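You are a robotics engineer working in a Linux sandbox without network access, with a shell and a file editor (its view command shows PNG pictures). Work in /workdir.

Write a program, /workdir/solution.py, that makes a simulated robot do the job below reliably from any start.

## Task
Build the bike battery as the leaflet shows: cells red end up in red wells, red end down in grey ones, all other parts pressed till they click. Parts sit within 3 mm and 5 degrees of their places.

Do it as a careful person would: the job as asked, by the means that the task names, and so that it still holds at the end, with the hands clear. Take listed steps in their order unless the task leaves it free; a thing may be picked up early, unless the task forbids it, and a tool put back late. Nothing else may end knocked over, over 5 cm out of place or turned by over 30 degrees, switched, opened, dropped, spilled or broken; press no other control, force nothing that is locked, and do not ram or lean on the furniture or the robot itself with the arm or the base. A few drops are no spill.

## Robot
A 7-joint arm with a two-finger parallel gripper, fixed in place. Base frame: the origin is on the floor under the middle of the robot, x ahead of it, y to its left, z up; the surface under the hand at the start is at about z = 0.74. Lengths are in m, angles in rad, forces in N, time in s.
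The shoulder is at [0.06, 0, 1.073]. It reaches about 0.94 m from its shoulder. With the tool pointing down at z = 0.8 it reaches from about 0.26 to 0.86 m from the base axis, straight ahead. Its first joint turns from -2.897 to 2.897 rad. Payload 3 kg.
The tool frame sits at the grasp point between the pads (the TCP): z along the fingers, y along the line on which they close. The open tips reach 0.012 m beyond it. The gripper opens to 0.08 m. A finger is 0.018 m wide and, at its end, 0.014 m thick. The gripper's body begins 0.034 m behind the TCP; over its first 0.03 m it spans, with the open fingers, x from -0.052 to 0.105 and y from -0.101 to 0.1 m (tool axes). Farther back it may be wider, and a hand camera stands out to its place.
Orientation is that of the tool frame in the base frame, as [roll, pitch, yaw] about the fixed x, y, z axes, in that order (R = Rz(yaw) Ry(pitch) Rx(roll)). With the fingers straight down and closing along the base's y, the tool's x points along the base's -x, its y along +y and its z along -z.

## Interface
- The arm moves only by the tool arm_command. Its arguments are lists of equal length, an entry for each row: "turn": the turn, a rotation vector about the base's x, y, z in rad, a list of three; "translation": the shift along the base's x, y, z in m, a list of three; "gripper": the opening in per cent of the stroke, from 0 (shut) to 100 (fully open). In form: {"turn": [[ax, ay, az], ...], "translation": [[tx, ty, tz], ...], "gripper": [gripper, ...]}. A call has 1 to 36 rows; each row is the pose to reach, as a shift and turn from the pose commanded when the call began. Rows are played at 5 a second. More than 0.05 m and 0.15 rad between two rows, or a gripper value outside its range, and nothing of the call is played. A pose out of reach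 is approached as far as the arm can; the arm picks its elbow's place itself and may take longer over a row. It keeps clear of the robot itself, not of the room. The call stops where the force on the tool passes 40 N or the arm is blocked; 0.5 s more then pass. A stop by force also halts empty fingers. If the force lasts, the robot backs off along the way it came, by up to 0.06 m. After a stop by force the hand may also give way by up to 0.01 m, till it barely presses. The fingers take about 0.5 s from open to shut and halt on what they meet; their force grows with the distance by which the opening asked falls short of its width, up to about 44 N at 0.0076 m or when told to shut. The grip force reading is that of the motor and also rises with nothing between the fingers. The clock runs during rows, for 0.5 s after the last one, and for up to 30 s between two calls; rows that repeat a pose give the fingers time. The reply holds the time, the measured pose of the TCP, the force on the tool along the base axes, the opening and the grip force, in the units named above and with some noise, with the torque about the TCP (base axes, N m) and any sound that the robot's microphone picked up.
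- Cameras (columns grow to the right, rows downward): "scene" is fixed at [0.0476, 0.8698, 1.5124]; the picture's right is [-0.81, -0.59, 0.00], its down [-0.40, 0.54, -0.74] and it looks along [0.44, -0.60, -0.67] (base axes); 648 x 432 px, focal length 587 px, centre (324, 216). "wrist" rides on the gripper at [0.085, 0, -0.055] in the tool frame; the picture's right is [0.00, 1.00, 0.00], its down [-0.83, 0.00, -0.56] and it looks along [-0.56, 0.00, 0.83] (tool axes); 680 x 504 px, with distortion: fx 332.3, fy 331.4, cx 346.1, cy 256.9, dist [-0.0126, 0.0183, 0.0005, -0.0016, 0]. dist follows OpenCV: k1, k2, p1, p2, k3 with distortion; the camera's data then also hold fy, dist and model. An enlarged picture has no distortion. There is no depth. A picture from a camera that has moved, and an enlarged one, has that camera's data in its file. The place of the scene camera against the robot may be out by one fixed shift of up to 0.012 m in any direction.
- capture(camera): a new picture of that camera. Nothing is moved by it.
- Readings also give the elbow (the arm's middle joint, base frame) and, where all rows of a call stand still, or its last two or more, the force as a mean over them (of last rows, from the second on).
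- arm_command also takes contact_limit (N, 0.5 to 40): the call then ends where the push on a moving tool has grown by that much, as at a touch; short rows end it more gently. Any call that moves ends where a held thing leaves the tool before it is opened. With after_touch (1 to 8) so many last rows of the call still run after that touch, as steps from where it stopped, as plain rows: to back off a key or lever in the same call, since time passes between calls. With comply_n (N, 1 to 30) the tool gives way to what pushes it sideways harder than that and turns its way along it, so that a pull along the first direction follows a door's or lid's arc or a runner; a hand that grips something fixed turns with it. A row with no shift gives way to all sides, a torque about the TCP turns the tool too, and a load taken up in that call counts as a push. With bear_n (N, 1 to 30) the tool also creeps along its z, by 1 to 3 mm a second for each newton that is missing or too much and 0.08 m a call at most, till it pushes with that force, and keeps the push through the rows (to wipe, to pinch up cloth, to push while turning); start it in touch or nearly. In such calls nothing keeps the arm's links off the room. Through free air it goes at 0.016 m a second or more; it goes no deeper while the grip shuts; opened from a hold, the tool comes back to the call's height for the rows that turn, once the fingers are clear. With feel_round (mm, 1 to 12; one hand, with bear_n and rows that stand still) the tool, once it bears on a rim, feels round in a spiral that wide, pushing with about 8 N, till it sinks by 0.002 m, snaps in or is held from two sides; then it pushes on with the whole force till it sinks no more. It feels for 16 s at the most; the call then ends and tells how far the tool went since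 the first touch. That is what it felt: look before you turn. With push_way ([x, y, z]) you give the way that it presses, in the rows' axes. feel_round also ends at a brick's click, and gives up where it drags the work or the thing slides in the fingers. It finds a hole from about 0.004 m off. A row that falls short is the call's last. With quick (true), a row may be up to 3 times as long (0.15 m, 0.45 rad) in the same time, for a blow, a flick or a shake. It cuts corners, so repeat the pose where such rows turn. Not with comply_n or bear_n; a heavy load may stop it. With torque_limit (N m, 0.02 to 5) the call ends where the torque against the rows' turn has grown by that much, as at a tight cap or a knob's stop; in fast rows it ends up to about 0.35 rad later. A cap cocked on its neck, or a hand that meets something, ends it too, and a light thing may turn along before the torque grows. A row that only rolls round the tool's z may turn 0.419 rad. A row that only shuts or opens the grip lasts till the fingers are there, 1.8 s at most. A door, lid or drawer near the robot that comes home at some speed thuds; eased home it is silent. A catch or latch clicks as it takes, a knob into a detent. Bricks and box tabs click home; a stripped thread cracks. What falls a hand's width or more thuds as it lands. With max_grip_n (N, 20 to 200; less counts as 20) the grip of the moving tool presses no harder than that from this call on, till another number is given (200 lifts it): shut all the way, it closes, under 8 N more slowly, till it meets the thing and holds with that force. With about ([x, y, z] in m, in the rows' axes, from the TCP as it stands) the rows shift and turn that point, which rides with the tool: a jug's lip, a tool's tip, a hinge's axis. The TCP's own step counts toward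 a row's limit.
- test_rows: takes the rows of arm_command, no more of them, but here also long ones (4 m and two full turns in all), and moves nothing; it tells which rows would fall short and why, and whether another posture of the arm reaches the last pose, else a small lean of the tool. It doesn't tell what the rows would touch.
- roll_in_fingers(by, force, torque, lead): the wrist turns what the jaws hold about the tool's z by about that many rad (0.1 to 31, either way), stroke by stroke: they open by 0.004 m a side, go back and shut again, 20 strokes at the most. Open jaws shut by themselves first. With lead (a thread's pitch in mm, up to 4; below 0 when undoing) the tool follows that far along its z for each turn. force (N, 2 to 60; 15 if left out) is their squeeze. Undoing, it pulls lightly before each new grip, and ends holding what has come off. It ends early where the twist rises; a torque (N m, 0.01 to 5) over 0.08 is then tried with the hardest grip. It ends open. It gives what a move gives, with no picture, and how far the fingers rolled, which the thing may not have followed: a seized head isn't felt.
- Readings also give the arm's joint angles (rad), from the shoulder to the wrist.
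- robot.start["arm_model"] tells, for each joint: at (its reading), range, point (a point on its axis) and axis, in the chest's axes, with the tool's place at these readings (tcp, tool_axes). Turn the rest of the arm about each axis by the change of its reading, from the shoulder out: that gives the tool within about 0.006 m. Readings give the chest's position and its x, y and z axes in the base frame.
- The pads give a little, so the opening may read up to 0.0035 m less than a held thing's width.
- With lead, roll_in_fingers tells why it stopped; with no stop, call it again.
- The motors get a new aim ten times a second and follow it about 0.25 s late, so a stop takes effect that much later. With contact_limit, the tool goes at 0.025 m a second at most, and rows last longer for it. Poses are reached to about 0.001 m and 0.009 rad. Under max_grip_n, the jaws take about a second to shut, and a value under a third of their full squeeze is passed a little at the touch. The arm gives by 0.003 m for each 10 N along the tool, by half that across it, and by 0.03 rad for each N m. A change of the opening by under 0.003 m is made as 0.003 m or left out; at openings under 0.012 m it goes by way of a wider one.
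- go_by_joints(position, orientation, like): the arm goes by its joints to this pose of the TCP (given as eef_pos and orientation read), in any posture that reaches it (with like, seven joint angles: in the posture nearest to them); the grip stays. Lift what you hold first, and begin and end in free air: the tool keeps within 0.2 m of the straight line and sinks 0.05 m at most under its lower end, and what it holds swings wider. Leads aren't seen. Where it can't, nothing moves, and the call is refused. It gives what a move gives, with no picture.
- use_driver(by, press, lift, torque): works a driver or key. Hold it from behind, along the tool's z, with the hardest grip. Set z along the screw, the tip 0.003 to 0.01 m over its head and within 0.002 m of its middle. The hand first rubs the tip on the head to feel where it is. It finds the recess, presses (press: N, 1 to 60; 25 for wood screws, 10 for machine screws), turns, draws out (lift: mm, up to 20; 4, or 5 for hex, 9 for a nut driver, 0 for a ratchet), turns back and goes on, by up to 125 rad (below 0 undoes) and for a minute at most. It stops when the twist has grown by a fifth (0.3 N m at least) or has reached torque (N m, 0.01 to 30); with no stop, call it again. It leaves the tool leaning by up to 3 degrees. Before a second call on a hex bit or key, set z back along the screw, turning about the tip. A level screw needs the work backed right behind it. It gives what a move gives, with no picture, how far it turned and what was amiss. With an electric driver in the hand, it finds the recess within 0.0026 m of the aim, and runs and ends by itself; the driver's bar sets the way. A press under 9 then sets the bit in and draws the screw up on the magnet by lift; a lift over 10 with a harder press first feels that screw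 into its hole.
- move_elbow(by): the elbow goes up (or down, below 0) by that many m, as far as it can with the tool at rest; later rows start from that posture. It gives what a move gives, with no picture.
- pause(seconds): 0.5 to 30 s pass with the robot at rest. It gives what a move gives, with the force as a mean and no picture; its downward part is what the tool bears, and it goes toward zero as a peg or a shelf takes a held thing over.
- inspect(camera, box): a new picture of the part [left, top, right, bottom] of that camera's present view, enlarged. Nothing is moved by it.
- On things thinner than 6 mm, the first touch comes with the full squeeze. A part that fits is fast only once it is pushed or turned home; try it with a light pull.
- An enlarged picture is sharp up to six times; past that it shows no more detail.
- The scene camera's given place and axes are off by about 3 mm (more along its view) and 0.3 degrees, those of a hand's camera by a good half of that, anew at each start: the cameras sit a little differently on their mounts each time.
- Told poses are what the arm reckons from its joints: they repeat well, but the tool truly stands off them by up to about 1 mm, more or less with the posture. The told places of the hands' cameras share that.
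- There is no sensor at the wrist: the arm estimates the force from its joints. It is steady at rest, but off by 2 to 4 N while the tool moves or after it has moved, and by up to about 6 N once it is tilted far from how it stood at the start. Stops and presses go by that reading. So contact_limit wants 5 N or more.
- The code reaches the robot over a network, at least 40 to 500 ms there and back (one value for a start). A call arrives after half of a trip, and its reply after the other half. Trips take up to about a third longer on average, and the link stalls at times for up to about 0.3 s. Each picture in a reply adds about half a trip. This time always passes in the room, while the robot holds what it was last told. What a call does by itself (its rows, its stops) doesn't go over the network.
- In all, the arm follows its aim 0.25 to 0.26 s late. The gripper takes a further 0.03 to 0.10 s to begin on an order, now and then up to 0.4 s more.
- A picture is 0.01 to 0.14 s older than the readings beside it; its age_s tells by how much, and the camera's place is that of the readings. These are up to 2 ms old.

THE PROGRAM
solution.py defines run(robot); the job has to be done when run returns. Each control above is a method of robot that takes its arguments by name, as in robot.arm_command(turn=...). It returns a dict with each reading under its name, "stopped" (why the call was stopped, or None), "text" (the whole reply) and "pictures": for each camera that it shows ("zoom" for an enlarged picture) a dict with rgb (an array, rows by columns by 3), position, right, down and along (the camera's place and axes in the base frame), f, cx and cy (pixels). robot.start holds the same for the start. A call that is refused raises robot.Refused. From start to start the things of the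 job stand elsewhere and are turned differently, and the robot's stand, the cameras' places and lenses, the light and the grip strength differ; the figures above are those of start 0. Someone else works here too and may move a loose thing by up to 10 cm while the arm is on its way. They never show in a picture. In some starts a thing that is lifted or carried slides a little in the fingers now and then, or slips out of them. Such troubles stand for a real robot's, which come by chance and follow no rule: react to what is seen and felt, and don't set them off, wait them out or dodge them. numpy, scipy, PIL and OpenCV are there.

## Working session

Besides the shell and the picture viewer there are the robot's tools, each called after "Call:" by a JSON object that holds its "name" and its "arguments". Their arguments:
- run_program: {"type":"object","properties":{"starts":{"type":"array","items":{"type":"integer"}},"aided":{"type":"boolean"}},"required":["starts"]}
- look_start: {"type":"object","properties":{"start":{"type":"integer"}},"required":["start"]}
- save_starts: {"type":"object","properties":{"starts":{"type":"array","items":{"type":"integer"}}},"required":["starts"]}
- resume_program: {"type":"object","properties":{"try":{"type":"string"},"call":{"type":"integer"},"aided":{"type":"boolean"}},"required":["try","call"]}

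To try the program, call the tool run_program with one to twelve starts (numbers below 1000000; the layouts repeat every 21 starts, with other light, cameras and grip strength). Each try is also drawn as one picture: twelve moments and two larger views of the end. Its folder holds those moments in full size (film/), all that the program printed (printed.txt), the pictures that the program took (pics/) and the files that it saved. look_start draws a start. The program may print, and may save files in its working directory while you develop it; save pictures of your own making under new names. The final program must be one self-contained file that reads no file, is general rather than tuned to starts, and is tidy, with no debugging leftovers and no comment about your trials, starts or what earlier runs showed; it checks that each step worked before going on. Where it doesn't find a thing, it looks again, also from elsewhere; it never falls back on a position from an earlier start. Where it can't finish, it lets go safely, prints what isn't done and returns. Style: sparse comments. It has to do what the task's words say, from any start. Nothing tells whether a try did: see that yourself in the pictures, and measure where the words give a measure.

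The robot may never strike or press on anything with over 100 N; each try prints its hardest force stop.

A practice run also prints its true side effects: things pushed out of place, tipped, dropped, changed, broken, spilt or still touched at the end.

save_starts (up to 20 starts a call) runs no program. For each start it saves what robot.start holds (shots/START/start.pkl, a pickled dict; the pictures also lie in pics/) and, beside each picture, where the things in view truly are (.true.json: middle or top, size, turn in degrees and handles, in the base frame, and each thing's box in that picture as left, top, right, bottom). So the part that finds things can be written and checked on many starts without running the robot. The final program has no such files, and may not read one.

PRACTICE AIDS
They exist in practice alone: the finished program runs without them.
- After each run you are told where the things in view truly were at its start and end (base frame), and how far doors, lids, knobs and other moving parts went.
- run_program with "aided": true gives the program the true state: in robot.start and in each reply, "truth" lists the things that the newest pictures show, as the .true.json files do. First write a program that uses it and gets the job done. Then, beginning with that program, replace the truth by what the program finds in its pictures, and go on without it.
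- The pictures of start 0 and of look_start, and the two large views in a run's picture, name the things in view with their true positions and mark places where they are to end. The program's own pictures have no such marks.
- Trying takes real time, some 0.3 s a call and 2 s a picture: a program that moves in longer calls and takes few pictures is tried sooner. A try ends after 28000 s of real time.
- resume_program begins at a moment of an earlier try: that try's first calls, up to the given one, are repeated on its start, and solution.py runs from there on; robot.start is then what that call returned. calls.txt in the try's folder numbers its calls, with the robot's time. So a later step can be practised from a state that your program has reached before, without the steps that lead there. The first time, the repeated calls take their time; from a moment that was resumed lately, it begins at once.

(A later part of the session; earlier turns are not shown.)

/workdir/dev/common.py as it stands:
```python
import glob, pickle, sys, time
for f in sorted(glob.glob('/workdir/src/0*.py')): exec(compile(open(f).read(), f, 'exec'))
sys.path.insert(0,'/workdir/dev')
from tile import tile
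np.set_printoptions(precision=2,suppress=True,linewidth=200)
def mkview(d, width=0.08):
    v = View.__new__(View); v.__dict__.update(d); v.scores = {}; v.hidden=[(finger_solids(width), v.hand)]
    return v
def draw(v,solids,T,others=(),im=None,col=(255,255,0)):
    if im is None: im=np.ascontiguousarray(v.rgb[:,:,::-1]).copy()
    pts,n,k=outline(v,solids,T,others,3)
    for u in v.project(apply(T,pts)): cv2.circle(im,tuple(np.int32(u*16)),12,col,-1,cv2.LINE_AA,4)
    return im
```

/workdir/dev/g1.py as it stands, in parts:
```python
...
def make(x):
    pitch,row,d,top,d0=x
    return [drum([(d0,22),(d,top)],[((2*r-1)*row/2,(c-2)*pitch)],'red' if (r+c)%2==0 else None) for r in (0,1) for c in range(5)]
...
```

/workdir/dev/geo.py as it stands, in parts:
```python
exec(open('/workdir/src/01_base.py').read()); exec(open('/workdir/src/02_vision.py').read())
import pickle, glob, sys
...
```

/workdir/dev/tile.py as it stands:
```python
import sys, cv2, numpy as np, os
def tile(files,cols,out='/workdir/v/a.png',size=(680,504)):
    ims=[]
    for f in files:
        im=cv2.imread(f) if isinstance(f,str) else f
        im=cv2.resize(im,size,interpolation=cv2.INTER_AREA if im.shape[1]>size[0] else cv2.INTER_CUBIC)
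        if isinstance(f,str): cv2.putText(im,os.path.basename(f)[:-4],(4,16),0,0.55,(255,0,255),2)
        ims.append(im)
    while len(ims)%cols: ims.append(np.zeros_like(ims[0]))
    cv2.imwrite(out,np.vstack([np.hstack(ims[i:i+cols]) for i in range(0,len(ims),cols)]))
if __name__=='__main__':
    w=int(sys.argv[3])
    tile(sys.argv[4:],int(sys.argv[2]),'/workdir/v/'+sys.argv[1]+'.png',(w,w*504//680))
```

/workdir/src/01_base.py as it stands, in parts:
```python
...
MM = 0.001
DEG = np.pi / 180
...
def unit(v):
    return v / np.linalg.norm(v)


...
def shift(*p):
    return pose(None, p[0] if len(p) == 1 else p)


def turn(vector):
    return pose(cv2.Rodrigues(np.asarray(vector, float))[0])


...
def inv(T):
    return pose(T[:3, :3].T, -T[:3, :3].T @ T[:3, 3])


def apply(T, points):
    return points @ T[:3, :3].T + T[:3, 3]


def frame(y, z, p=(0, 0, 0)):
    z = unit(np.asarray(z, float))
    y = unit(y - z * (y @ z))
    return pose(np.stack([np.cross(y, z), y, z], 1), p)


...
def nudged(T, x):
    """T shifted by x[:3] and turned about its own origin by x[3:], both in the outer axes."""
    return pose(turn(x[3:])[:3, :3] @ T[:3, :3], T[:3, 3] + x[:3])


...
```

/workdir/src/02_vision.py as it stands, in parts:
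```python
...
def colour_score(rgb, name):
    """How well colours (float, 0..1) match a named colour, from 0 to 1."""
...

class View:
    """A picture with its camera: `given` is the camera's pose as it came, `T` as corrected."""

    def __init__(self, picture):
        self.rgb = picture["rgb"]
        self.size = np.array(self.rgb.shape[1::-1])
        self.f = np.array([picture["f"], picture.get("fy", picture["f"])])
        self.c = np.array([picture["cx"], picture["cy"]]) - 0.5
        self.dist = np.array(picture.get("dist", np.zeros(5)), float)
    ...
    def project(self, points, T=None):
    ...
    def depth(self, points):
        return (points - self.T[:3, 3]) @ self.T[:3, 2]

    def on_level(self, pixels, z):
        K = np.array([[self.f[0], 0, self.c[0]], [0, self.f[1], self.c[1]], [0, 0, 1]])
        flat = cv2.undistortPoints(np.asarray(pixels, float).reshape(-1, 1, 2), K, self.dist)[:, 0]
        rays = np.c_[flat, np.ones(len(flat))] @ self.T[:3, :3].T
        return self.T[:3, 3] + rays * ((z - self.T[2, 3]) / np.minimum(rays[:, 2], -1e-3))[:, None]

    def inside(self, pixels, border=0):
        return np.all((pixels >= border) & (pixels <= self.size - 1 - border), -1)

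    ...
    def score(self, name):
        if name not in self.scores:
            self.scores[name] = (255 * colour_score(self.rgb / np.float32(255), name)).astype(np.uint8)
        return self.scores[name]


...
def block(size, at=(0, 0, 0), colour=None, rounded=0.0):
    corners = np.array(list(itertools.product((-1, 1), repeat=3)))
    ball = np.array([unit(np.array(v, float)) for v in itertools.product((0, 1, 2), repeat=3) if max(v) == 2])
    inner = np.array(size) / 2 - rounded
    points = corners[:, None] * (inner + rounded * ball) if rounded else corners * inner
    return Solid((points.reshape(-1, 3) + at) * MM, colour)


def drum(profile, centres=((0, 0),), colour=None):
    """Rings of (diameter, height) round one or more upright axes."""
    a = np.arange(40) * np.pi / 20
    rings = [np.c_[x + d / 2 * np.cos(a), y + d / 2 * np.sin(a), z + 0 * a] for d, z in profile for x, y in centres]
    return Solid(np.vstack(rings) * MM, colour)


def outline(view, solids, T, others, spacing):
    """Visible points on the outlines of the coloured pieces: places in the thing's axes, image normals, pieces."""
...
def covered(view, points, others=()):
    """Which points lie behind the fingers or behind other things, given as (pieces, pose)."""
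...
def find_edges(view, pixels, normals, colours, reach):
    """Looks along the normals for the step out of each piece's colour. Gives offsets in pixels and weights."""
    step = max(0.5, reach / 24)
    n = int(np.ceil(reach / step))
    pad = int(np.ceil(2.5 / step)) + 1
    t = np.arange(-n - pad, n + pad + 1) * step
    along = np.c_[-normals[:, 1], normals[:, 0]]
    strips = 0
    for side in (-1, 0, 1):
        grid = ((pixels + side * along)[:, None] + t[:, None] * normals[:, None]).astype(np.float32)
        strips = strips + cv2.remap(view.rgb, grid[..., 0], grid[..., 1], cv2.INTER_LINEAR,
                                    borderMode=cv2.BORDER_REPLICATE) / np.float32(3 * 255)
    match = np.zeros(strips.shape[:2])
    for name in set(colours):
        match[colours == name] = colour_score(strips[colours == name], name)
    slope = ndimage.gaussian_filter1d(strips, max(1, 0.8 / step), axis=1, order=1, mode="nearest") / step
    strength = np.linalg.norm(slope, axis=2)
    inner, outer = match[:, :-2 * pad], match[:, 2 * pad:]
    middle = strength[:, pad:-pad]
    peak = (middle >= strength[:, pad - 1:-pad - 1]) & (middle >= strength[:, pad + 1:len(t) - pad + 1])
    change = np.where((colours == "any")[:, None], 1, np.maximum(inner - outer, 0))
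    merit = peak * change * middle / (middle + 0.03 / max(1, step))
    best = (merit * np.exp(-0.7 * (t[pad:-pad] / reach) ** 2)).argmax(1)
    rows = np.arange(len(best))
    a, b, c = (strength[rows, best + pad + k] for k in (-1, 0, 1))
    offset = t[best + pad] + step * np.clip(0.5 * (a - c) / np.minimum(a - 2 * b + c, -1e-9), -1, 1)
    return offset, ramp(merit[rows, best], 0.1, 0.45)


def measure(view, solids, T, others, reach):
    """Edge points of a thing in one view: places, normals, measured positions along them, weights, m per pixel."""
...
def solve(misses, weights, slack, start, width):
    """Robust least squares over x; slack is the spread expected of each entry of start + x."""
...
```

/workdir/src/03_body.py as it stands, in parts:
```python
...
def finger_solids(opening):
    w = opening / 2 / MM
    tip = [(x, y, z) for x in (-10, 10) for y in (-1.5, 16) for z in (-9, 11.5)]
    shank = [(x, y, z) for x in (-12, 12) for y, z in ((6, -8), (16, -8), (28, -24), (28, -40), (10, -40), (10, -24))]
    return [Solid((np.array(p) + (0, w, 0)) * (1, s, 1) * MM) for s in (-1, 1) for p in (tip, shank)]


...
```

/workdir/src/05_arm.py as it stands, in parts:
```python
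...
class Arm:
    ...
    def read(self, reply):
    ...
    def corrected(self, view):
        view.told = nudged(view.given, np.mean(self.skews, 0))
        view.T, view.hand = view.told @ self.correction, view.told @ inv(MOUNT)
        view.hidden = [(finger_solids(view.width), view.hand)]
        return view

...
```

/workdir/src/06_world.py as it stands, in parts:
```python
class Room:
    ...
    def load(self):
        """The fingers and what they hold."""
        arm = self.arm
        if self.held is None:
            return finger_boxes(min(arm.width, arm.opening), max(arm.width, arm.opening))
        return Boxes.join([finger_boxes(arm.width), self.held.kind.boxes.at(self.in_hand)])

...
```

```bash
cd /workdir && grep -h -o '"name": "\(cell holder\|battery base\|battery hood\|plug-in fuse\|socket cap\)"[^}]*}' shots/*/pics/*.true.json | cut -c1-200 | sort -u | awk -F'"' '{c[$4]++; if(c[$4]<=2) print}'; grep -h -o '"name": "[^"]*"' shots/*/pics/*.true.json | sort | uniq -c
cat >> dev/common.py <<'EOF'
def survey(s):
    d=glob.glob(f'/workdir/runs/00[89]_start{s}/log.pkl')[0]
    B,C,log=pickle.load(open(d,'rb'))
    V=[]
    for t,x in log:
        v=mkview(x); v.tag=t; V.append(v)
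    return B,C,V
def truth(s):
    import json
    out=[]
    for f in glob.glob(f'/workdir/shots/{s}/pics/*.true.json'):
        for t in json.load(open(f))['things']:
            if not any(o['name']==t['name'] and o['centre']==t['centre'] for o in out): out.append(t)
    return out
def rect(v,T,xr,yr,z,res):
    xs=np.arange(xr[0],xr[1],res); ys=np.arange(yr[0],yr[1],res)
    G=np.stack(list(np.meshgrid(xs,ys,indexing='ij'))+[np.full((len(xs),len(ys)),z)],-1)*MM
    u=v.project(apply(T,G)).astype(np.float32)
    return cv2.remap(v.rgb,u[...,0],u[...,1],cv2.INTER_CUBIC)[:,:,::-1].copy()
def shapefit(views,make,x0,T,slack,xs,reaches,others=()):
    x0=np.array(x0,float); xs=np.array(xs,float); n=len(x0)
    for reach in reaches:
        S=make(x0); dS=[make(x0+np.eye(n)[i]*0.01) for i in range(n)]
        seen=[]
        for iv,v in enumerate(views):
            m=measure(v,S,T,others,reach)
            if not m: continue
            allp=np.vstack([s.points for s in S if s.colour]); dall=np.stack([(np.vstack([s.points for s in d if s.colour])-allp)/1e-5 for d in dS],-1)
            sc=max(v.depth(T[:3,3]),0.03)/v.f[0]
            _,_,piece=outline(v,S,T,others,max(2.5,0.5*MM/sc))
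            own=np.concatenate([np.full(len(s.points),k) for k,s in enumerate(S) if s.colour])
            d=np.linalg.norm(m[0][:,None]-allp[None],axis=2)+(piece[:,None]!=own[None])*1
            i0=d.argmin(1); a=allp[i0]; e=m[0]-a; f=allp[None]-a[:,None]
            L=np.linalg.norm(f,axis=2)+1e-12
            bad=np.linalg.norm(e,axis=1)[:,None]+d-L+(L<1e-9); i1=bad.argmin(1); t=(np.linalg.norm(e,axis=1)/L[np.arange(len(i1)),i1]).clip(0,1)[:,None,None]
            seen.append((v,m,dall[i0]*(1-t)+dall[i1]*t))
        def misses(x):
            M=nudged(T,x[:6])
            return np.concatenate([((v.project(apply(M,m[0]+dp@x[6:]))*m[1]).sum(1)-m[2])*m[4] for v,m,dp in seen])
        w=np.concatenate([m[3] for _,m,_ in seen])
        x,left=solve(misses,w,np.r_[slack,xs*MM],np.zeros(6+n),max(reach/4,2e-4))
        T=nudged(T,x[:6]); x0=x0+x[6:]/MM
    k=w>0.2
    print('pose',T[:3,3]*1000,Rotation.from_matrix(T[:3,:3]).as_euler('xyz',degrees=True),'x',x0,'found',k.mean().round(2),'mad mm',(np.median(np.abs(left[k]))/MM).round(3))
    return x0,T
EOF
python3 - <<'EOF'
exec(open('/workdir/dev/common.py').read())
ims=[]
for s in (1,8,17):
    B,C,V=survey(s)
    ims+=[V[i].rgb[:,:,::-1] for i in (0,10,15)]
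tile(ims,3,'v/a.png',(620,460))
EOF
```

```text
    400 "name": "battery cell"
    200 "name": "cell bridge"
     40 "name": "control board"
```

View /workdir/v/a.png

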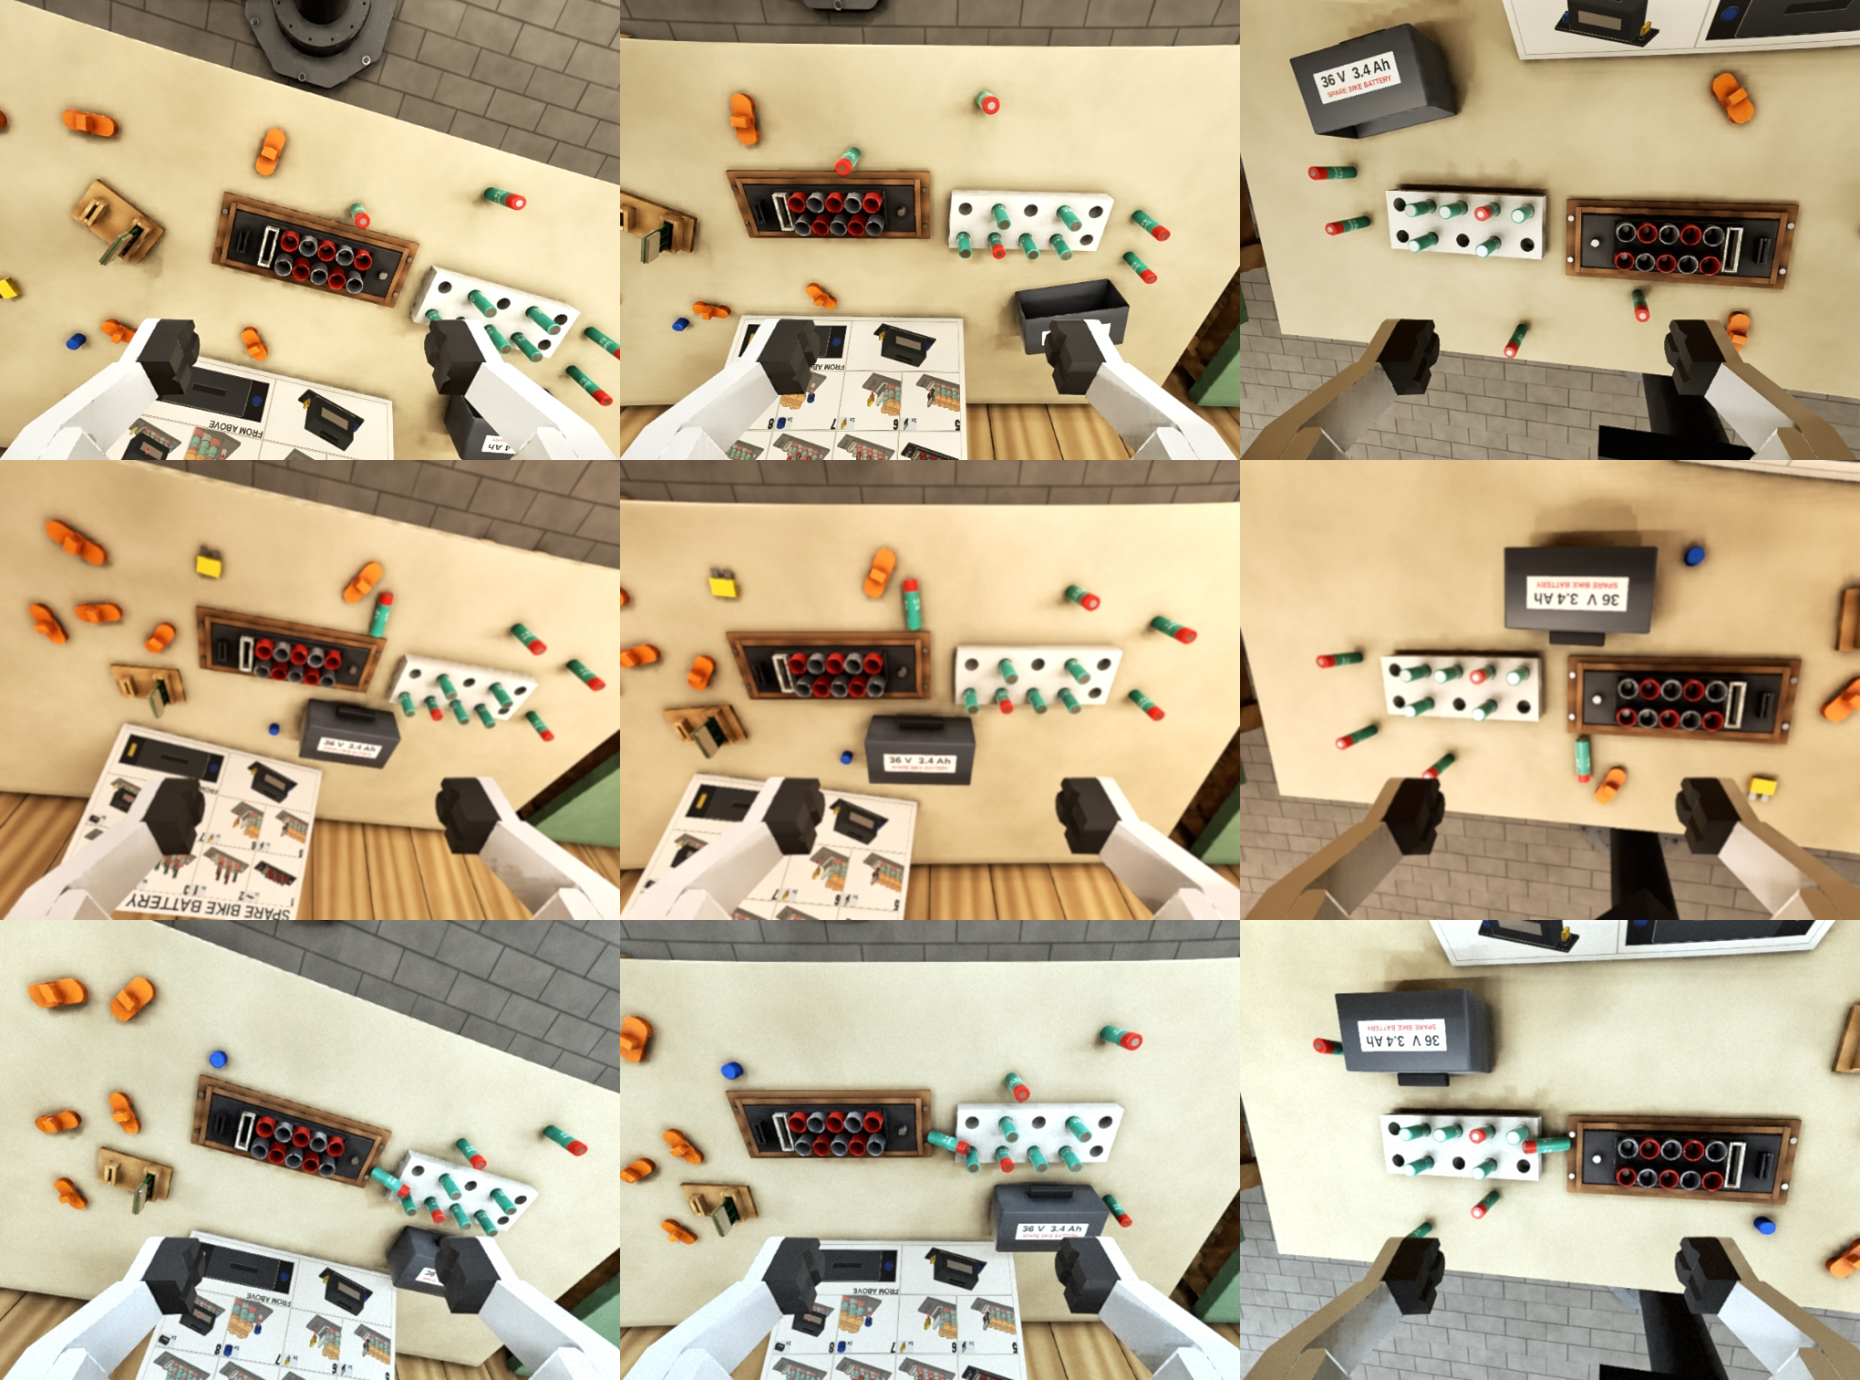

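```bash
cd /workdir && cat > dev/g6.py <<'EOF'
exec(open('/workdir/dev/common.py').read())
B,C,V=survey(1)
S=[v for v in V if v.tag!='cal']
T=shift(0.559,0.423,B[2,3])@turn(Z*-1*DEG)
mk=lambda x:[block((x[0],x[1],x[2]),(0,0,x[2]/2),"white")]
shapefit(S,mk,[84,230,24],T,(.01,.01,0,0,0,.1),[10,10,5],np.array([10,8,5,3,2,2])*MM)
for s,p in ((1,(0.388,0.344)),(1,(0.46,0.17)),(5,(0.404,0.311)),(12,(0.431,0.234))):
    B,C,V=survey(s)
    T=shift(*p,B[2,3]+0.0325)
    mk=lambda x:[drum([(x[0], x[2]), (x[0], x[3])], colour="red"), drum([(x[1], -32.5), (x[1], x[2])], colour="teal")]
    shapefit(V,mk,[18.3,18.3,17.5,32.5],T,(.01,.01,0,0,0,0),[2,2,5,2],np.array([4,3,2,1,1])*MM)
# leaflet
B,C,V=survey(0)
st=pickle.load(open('/workdir/shots/0/start.pkl','rb')); sc=View(st['pictures']['scene'])
P=sc.on_level([(163,208),(312,122)],0.742); print(apply(inv(B),P))
c=P.mean(0); d=unit(P[0]-P[1]); n=np.cross(d,Z)
for lean in (20,25,30):
  T=frame(d,Z*np.cos(lean*DEG)+n*np.sin(lean*DEG),c)
  mk=lambda x:[block((2,x[0],x[1]),(1,0,x[1]/2),"white")]
  print(sc.project(apply(T,np.array([[0,.2,.33],[0,-.2,.33]]))))
  x,T=shapefit([v for v in V if v.tag!='cal']+[sc],mk,[np.linalg.norm(P[0]-P[1])/MM,330],T,(.03,.03,0,.2,.2,.2),[20,50],np.array([30,20,15,10,5,3,3])*MM)
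ims=[draw(v,mk(x),T) for v in (V[0],V[10],V[11],sc)]
tile(ims,2,'/workdir/v/a.png')
EOF
python3 dev/g6.py
```

```text
pose [557.   422.84 739.54] [ 0.    0.   -1.14] x [ 84.49 232.9   24.72] found 0.71 mad mm 0.25
pose [387.35 344.34 772.04] [0. 0. 0.] x [17.7  17.53 17.99 30.93] found 0.73 mad mm 0.2
pose [459.13 170.17 772.04] [0. 0. 0.] x [18.22 18.05 18.31 30.9 ] found 0.67 mad mm 0.15
pose [404.44 310.99 772.92] [0. 0. 0.] x [17.72 17.34 18.27 30.88] found 0.82 mad mm 0.23
pose [430.92 234.03 772.42] [0. 0. 0.] x [17.86 17.45 18.26 30.74] found 0.78 mad mm 0.263
[[ 0.28  0.17  0.  ]
 [ 0.22 -0.25  0.  ]]
[[ 96.77  41.  ]
 [267.91 -21.95]]
pose [785.74 160.1  742.  ] [-0.02 27.3  -5.06] x [420.4  305.92] found 0.98 mad mm 0.41
[[ 90.42  42.15]
 [259.78 -19.94]]
pose [785.74 160.1  742.  ] [-0.02 27.3  -5.06] x [420.4  305.92] found 0.98 mad mm 0.41
[[ 84.98  44.62]
 [252.33 -16.81]]
pose [785.74 160.1  742.  ] [-0.02 27.3  -5.07] x [420.4  305.92] found 0.98 mad mm 0.411
```

View /workdir/v/a.png

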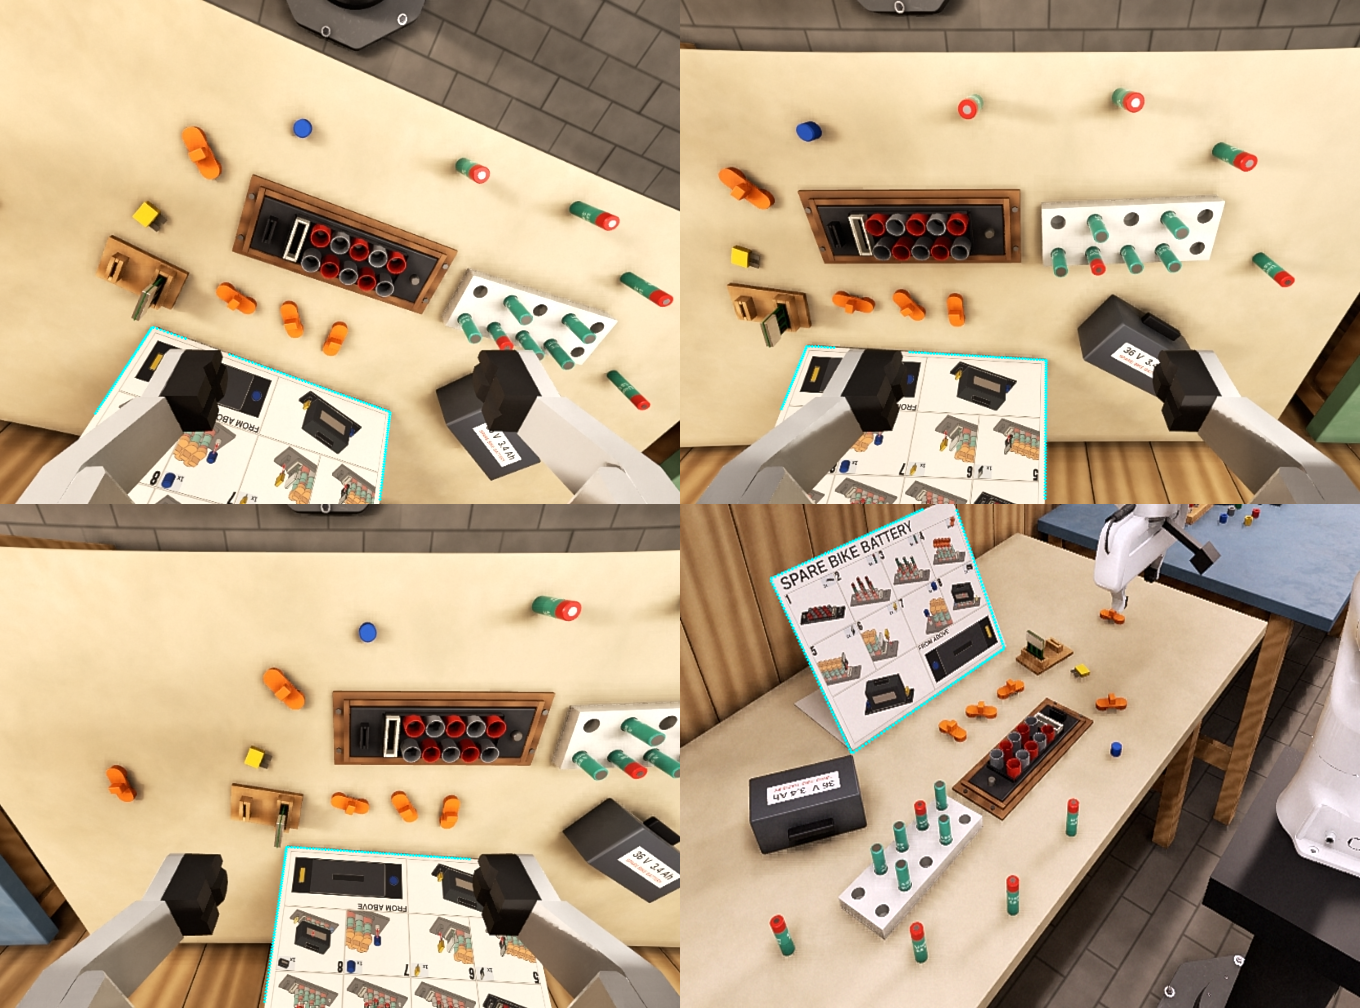

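```bash
cd /workdir && cat > dev/g7.py <<'EOF'
exec(open('/workdir/dev/common.py').read())
def hsv(c): return cv2.cvtColor(np.float32(c).reshape(-1,1,3)/255,cv2.COLOR_RGB2HSV)[:,0]
def samp(v,P):
    u=v.project(P); ok=v.inside(u,2)&~covered(v,P); u=u[ok].round().astype(int); return v.rgb[u[:,1],u[:,0]]
for s in range(20):
    B,C,V=survey(s); S=[v for v in V if v.tag!='cal']
    tr=truth(s); cells=np.array([t['centre'] for t in tr if t['name']=='battery cell' and t['foot_top_z'][0]==0.744])
    G=apply(B,np.array([[x,y,0] for x in np.arange(-.15,.2,.02) for y in np.arange(-.5,.5,.02)]))
    tab=np.array([np.median(samp(v,G),0) for v in S])
    P=np.array([c+[dx,dy,0] for c in cells for dx in(-.014,.014) for dy in (-.014,.014)]); P[:,2]=B[2,3]+.024
    tray=np.array([np.median(samp(v,P),0) for v in S if len(samp(v,P))>15])
    t,w=np.median(tab,0),np.median(tray,0)
    print(s,'table',t,hsv(t)[0],'s range',hsv(tab)[:,1].min().round(2),hsv(tab)[:,1].max().round(2),'| tray',w,hsv(w)[0], 'smax',hsv(tray)[:,1].max().round(2),'| ratio',(w/t)/(w/t)[1])
EOF
python3 dev/g7.py
```

```text
0 table [229. 202. 160.] [36.52  0.3   0.9 ] s range 0.29 0.34 | tray [235.25 220.5  200.75] [34.35  0.15  0.92] smax 0.16 | ratio [0.94 1.   1.15]
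1 table [216. 198. 152.] [43.12  0.3   0.85] s range 0.29 0.33 | tray [212.  202.  183.5] [38.95  0.13  0.83] smax 0.17 | ratio [0.96 1.   1.18]
2 table [216.  193.5 149. ] [39.85  0.31  0.85] s range 0.28 0.33 | tray [215.   205.75 187.75] [39.63  0.13  0.84] smax 0.16 | ratio [0.94 1.   1.19]
3 table [227. 212. 175.] [42.69  0.23  0.89] s range 0.19 0.24 | tray [236. 245. 234.] [109.09   0.04   0.96] smax 0.06 | ratio [0.9  1.   1.16]
4 table [213. 198. 161.] [42.69  0.24  0.84] s range 0.19 0.28 | tray [225.75 217.75 205.25] [36.59  0.09  0.89] smax 0.1 | ratio [0.96 1.   1.16]
5 table [198. 184. 157.] [39.51  0.21  0.78] s range 0.19 0.23 | tray [202.25 198.   189.  ] [40.75  0.07  0.79] smax 0.08 | ratio [0.95 1.   1.12]
6 table [181. 164. 139.] [35.71  0.23  0.71] s range 0.22 0.25 | tray [197.  192.5 189.5] [24.    0.04  0.77] smax 0.08 | ratio [0.93 1.   1.16]
7 table [225. 207. 177.] [37.5   0.21  0.88] s range 0.17 0.23 | tray [229.5 229.5 223. ] [60.    0.03  0.9 ] smax 0.06 | ratio [0.92 1.   1.14]
8 table [223. 190. 140.] [36.14  0.37  0.87] s range 0.36 0.39 | tray [234.75 222.25 197.5 ] [39.87  0.16  0.92] smax 0.22 | ratio [0.9  1.   1.21]
9 table [208.  188.5 157. ] [37.06  0.25  0.82] s range 0.23 0.28 | tray [224.25 217.75 206.75] [37.71  0.08  0.88] smax 0.12 | ratio [0.93 1.   1.14]
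10 table [210. 183. 137.] [37.81  0.35  0.82] s range 0.33 0.37 | tray [214.   199.   177.75] [35.17  0.17  0.84] smax 0.19 | ratio [0.94 1.   1.19]
11 table [229. 210. 173.] [39.64  0.24  0.9 ] s range 0.22 0.25 | tray [240.  234.  222.5] [39.43  0.07  0.94] smax 0.09 | ratio [0.94 1.   1.15]
12 table [230. 209. 169.] [39.34  0.27  0.9 ] s range 0.24 0.27 | tray [222.75 213.25 195.75] [38.89  0.12  0.87] smax 0.16 | ratio [0.95 1.   1.14]
13 table [249. 229. 190.] [39.66  0.24  0.98] s range 0.17 0.24 | tray [253.5  253.75 244.  ] [61.54  0.04  1.  ] smax 0.09 | ratio [0.92 1.   1.16]
14 table [246. 224. 170.] [42.63  0.31  0.96] s range 0.29 0.32 | tray [250.5 245.5 222.5] [49.29  0.11  0.98] smax 0.16 | ratio [0.93 1.   1.19]
15 table [220. 212. 183.] [47.03  0.17  0.86] s range 0.16 0.18 | tray [216. 217. 210.] [68.57  0.03  0.85] smax 0.05 | ratio [0.96 1.   1.12]
16 table [216.  197.5 155. ] [41.8   0.28  0.85] s range 0.24 0.3 | tray [222.  216.5 196.5] [47.06  0.11  0.87] smax 0.12 | ratio [0.94 1.   1.16]
17 table [221. 219. 192.] [55.86  0.13  0.87] s range 0.11 0.13 | tray [220.   226.75 220.  ] [120.     0.03   0.89] smax 0.08 | ratio [0.96 1.   1.11]
18 table [254.  229.5 177. ] [40.91  0.3   1.  ] s range 0.28 0.31 | tray [252.   243.25 225.  ] [40.56  0.11  0.99] smax 0.15 | ratio [0.94 1.   1.2 ]
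19 table [195.  180.  140.5] [43.49  0.28  0.76] s range 0.23 0.32 | tray [207.25 202.   190.75] [40.91  0.08  0.81] smax 0.11 | ratio [0.95 1.   1.21]
```

```bash
cd /workdir && python3 - <<'EOF'
s=open('src/02_vision.py').read()
a=s.index('class View:'); b=s.index('    def inside(self')
s=s[:a]+'''def balance(rgb):
    """Gains that take the colour cast out of a picture, judged by the beige table."""
    h, s, v = cv2.cvtColor(rgb / np.float32(255), cv2.COLOR_RGB2HSV).reshape(-1, 3).T
    table = (h > 25) & (h < 70) & (s > 0.07) & (s < 0.48) & (v > np.median(v) * 0.9)
    if table.mean() < 0.05:
        return np.ones(3)
    gains = np.array([1.064, 1, 0.862]) / np.median(rgb.reshape(-1, 3)[table], 0)
    return gains / gains.min()


class View:
    """A picture, freed of distortion, with its camera: `given` is that camera's pose as it came, `T` as corrected."""

    def __init__(self, picture, gains=np.ones(3)):
        rgb = picture["rgb"]
        self.size = np.array(rgb.shape[1::-1])
        self.f = np.array([picture["f"], picture.get("fy", picture["f"])])
        self.c = np.array([picture["cx"], picture["cy"]]) - 0.5
        self.K = np.array([[self.f[0], 0, self.c[0]], [0, self.f[1], self.c[1]], [0, 0, 1]])
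        if np.any(picture.get("dist", 0)):
            maps = cv2.initUndistortRectifyMap(self.K, np.array(picture["dist"]), None, self.K, rgb.shape[1::-1], cv2.CV_32FC1)
            rgb = cv2.remap(rgb, *maps, cv2.INTER_CUBIC, borderMode=cv2.BORDER_REPLICATE)
        self.rgb = np.minimum(rgb * np.float32(gains / 255), 1)
        self.T = self.given = frame(np.array(picture["down"]), picture["along"], picture["position"])
        self.hidden = []
        self.scores = {}

    def project(self, points, T=None):
        T = self.T if T is None else T
        P = (points - T[:3, 3]) @ T[:3, :3]
        return P[..., :2] / np.maximum(P[..., 2:], 1e-3) * self.f + self.c

    def depth(self, points):
        return (points - self.T[:3, 3]) @ self.T[:3, 2]

    def on_level(self, pixels, z):
        rays = np.c_[(np.asarray(pixels) - self.c) / self.f, np.ones(len(pixels))] @ self.T[:3, :3].T
        return self.T[:3, 3] + rays * ((z - self.T[2, 3]) / np.minimum(rays[:, 2], -1e-3))[:, None]

'''+s[b:]
s=s.replace('''self.scores[name] = (255 * colour_score(self.rgb / np.float32(255), name)).astype(np.uint8)''','''self.scores[name] = (255 * colour_score(cv2.blur(self.rgb, (2, 2)) if 0 else self.rgb, name)).astype(np.uint8)'''.replace('cv2.blur(self.rgb, (2, 2)) if 0 else ',''))
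s=s.replace("/ np.float32(3 * 255)","/ 3")
open('src/02_vision.py','w').write(s)
s=open('dev/common.py').read()
a=s.index('def mkview'); b=s.index('def draw')
s=s[:a]+'''def mkview(d, width=0.08, gains=np.ones(3)):
    G=d['given']
    v = View(dict(rgb=d['rgb'],f=d['f'][0],fy=d['f'][1],cx=d['c'][0]+.5,cy=d['c'][1]+.5,dist=d['dist'],down=G[:3,1],along=G[:3,2],position=G[:3,3]),gains)
    v.T,v.told,v.hand=d['T'],d['told'],d['hand']; v.width=width; v.hidden=[(finger_solids(width), v.hand)]
    return v
def bgr(v): return np.ascontiguousarray((v.rgb[:,:,::-1]*255).clip(0,255).astype(np.uint8))
'''+s[b:]
s=s.replace("im=np.ascontiguousarray(v.rgb[:,:,::-1]).copy()","im=bgr(v)").replace("v=mkview(x);","v=mkview(x,gains=balance(log[0][1]['rgb']));").replace("cv2.remap(v.rgb,u[...,0],u[...,1],cv2.INTER_CUBIC)[:,:,::-1].copy()","cv2.remap(bgr(v),u[...,0],u[...,1],cv2.INTER_CUBIC)")
open('dev/common.py','w').write(s)
EOF
cat > dev/g7.py <<'EOF'
exec(open('/workdir/dev/common.py').read())
def hsv(c): return cv2.cvtColor(np.float32(c).reshape(-1,1,3),cv2.COLOR_RGB2HSV)[:,0]
def samp(v,P):
    u=v.project(P); ok=v.inside(u,2)&~covered(v,P); u=u[ok].round().astype(int); return v.rgb[u[:,1],u[:,0]]
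D={}
for s in range(20):
    B,C,V=survey(s); S=[v for v in V if v.tag!='cal']
    tr=truth(s); cells=np.array([t['centre'] for t in tr if t['name']=='battery cell' and t['foot_top_z'][0]==0.744])
    loose=np.array([t['centre'] for t in tr if t['name']=='battery cell' and t['centre'][2]==0.772])
    P={}
    P['table']=apply(B,np.array([[x,y,0] for x in np.arange(-.15,-.1,.02) for y in np.arange(-.5,.5,.04)]))
    P['tray']=np.array([[c[0]+dx,c[1]+dy,.764] for c in cells for dx in(-.016,.016) for dy in (-.016,.016)])
    P['teal']=np.vstack([loose+Z*z for z in (-.025,-.02,-.015)]); P['red']=loose+Z*.024
    br=[shift(t['centre'][0],t['centre'][1],.74)@turn(Z*t['yaw']*DEG) for t in tr if t['name']=='cell bridge']
    P['orange']=np.vstack([apply(T,np.array([[0,y,.008] for y in (-.02,.02)]+[[0,0,.02]])) for T in br])
    P['orange2']=np.vstack([apply(T,np.array([[y,0,.008] for y in (-.02,.02)]+[[0,0,.02]])) for T in br])
    bd=[shift(t['centre'][0],t['centre'][1],.74)@turn(Z*t['yaw']*DEG) for t in tr if t['name']=='control board'][0]
    P['hold+']=apply(bd,np.array([[x,y,.008] for x in(.04,.075) for y in (-.025,.025)]));P['hold-']=apply(bd,np.array([[-x,y,.008] for x in(.04,.075) for y in (-.025,.025)]))
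    P['green']=apply(bd,np.array([[0,y,z] for y in(-.022,.022) for z in (.028,.032,.036)]))
    for k in P:
        D.setdefault(k,[]).append(np.vstack([hsv(samp(v,P[k])) for v in S if len(samp(v,P[k]))]))
for k in D:
    A=np.vstack(D[k]); 
    if k=='red': A[:,0]=(A[:,0]+180)%360-180
    print(k,*[np.percentile(A[:,i],[2,10,25,50,75,90,98]) for i in range(3)])
EOF
python3 dev/g7.py
```

```text
table [20.86 36.7  39.51 41.03 42.69 52.87 81.72] [0.04 0.12 0.15 0.18 0.21 0.28 0.79] [0.53 0.77 0.84 0.91 0.97 1.   1.  ]
tray [  0.     0.    32.26  45.1  157.   209.33 300.  ] [0.   0.   0.01 0.04 0.14 0.49 0.68] [0.33 0.57 0.75 0.89 0.99 1.   1.  ]
teal [  5.72  99.31 135.47 152.05 157.54 161.35 164.72] [0.17 0.26 0.36 0.53 0.61 0.64 0.75] [0.22 0.28 0.35 0.46 0.61 0.76 0.9 ]
red [-1.88  2.9   3.94  4.82  5.89  9.69 22.78] [0.03 0.21 0.43 0.69 0.8  0.85 0.91] [0.58 0.69 0.78 0.87 0.96 1.   1.  ]
orange [23.38 25.43 27.26 29.74 32.08 34.75 38.71] [0.55 0.68 0.76 0.83 0.87 0.89 0.93] [0.76 0.85 0.91 0.97 1.   1.   1.  ]
orange2 [25.76 28.92 31.44 34.41 37.05 39.2  40.94] [0.22 0.26 0.31 0.38 0.76 0.84 0.88] [0.38 0.55 0.69 0.81 0.95 1.   1.  ]
hold+ [28.31 29.68 31.21 33.45 35.56 37.16 39.6 ] [0.39 0.46 0.5  0.54 0.6  0.64 0.68] [0.5  0.62 0.71 0.79 0.86 0.91 0.99]
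hold- [ 23.79  34.14  37.66  39.94  41.63  43.49 284.31] [0.08 0.18 0.2  0.24 0.29 0.37 0.78] [0.19 0.55 0.74 0.84 0.9  0.98 1.  ]
green [ 28.12  31.45  34.3   50.98  95.41 108.96 118.53] [0.24 0.35 0.46 0.57 0.74 0.9  1.  ] [0.04 0.1  0.16 0.27 0.51 0.66 0.77]
```

```bash
cd /workdir && python3 - <<'EOF'
exec(open('/workdir/dev/common.py').read())
ims=[]
for s in (0,6,8,13,17):
    B,C,V=survey(s); S=[v for v in V if v.tag!='cal']
    bd=[np.array(t['centre']) for t in truth(s) if t['name']=='control board'][0]
    row=[]
    for v in S:
        u=v.project(bd[None])[0]
        if v.inside(u,45): row.append(cv2.getRectSubPix(bgr(v),(100,100),tuple(u)))
    ims+=(row+[np.zeros((9,9,3),np.uint8)]*7)[:7]
tile(ims,7,'v/a.png',(250,250))
EOF
```

```text
(no output)
```

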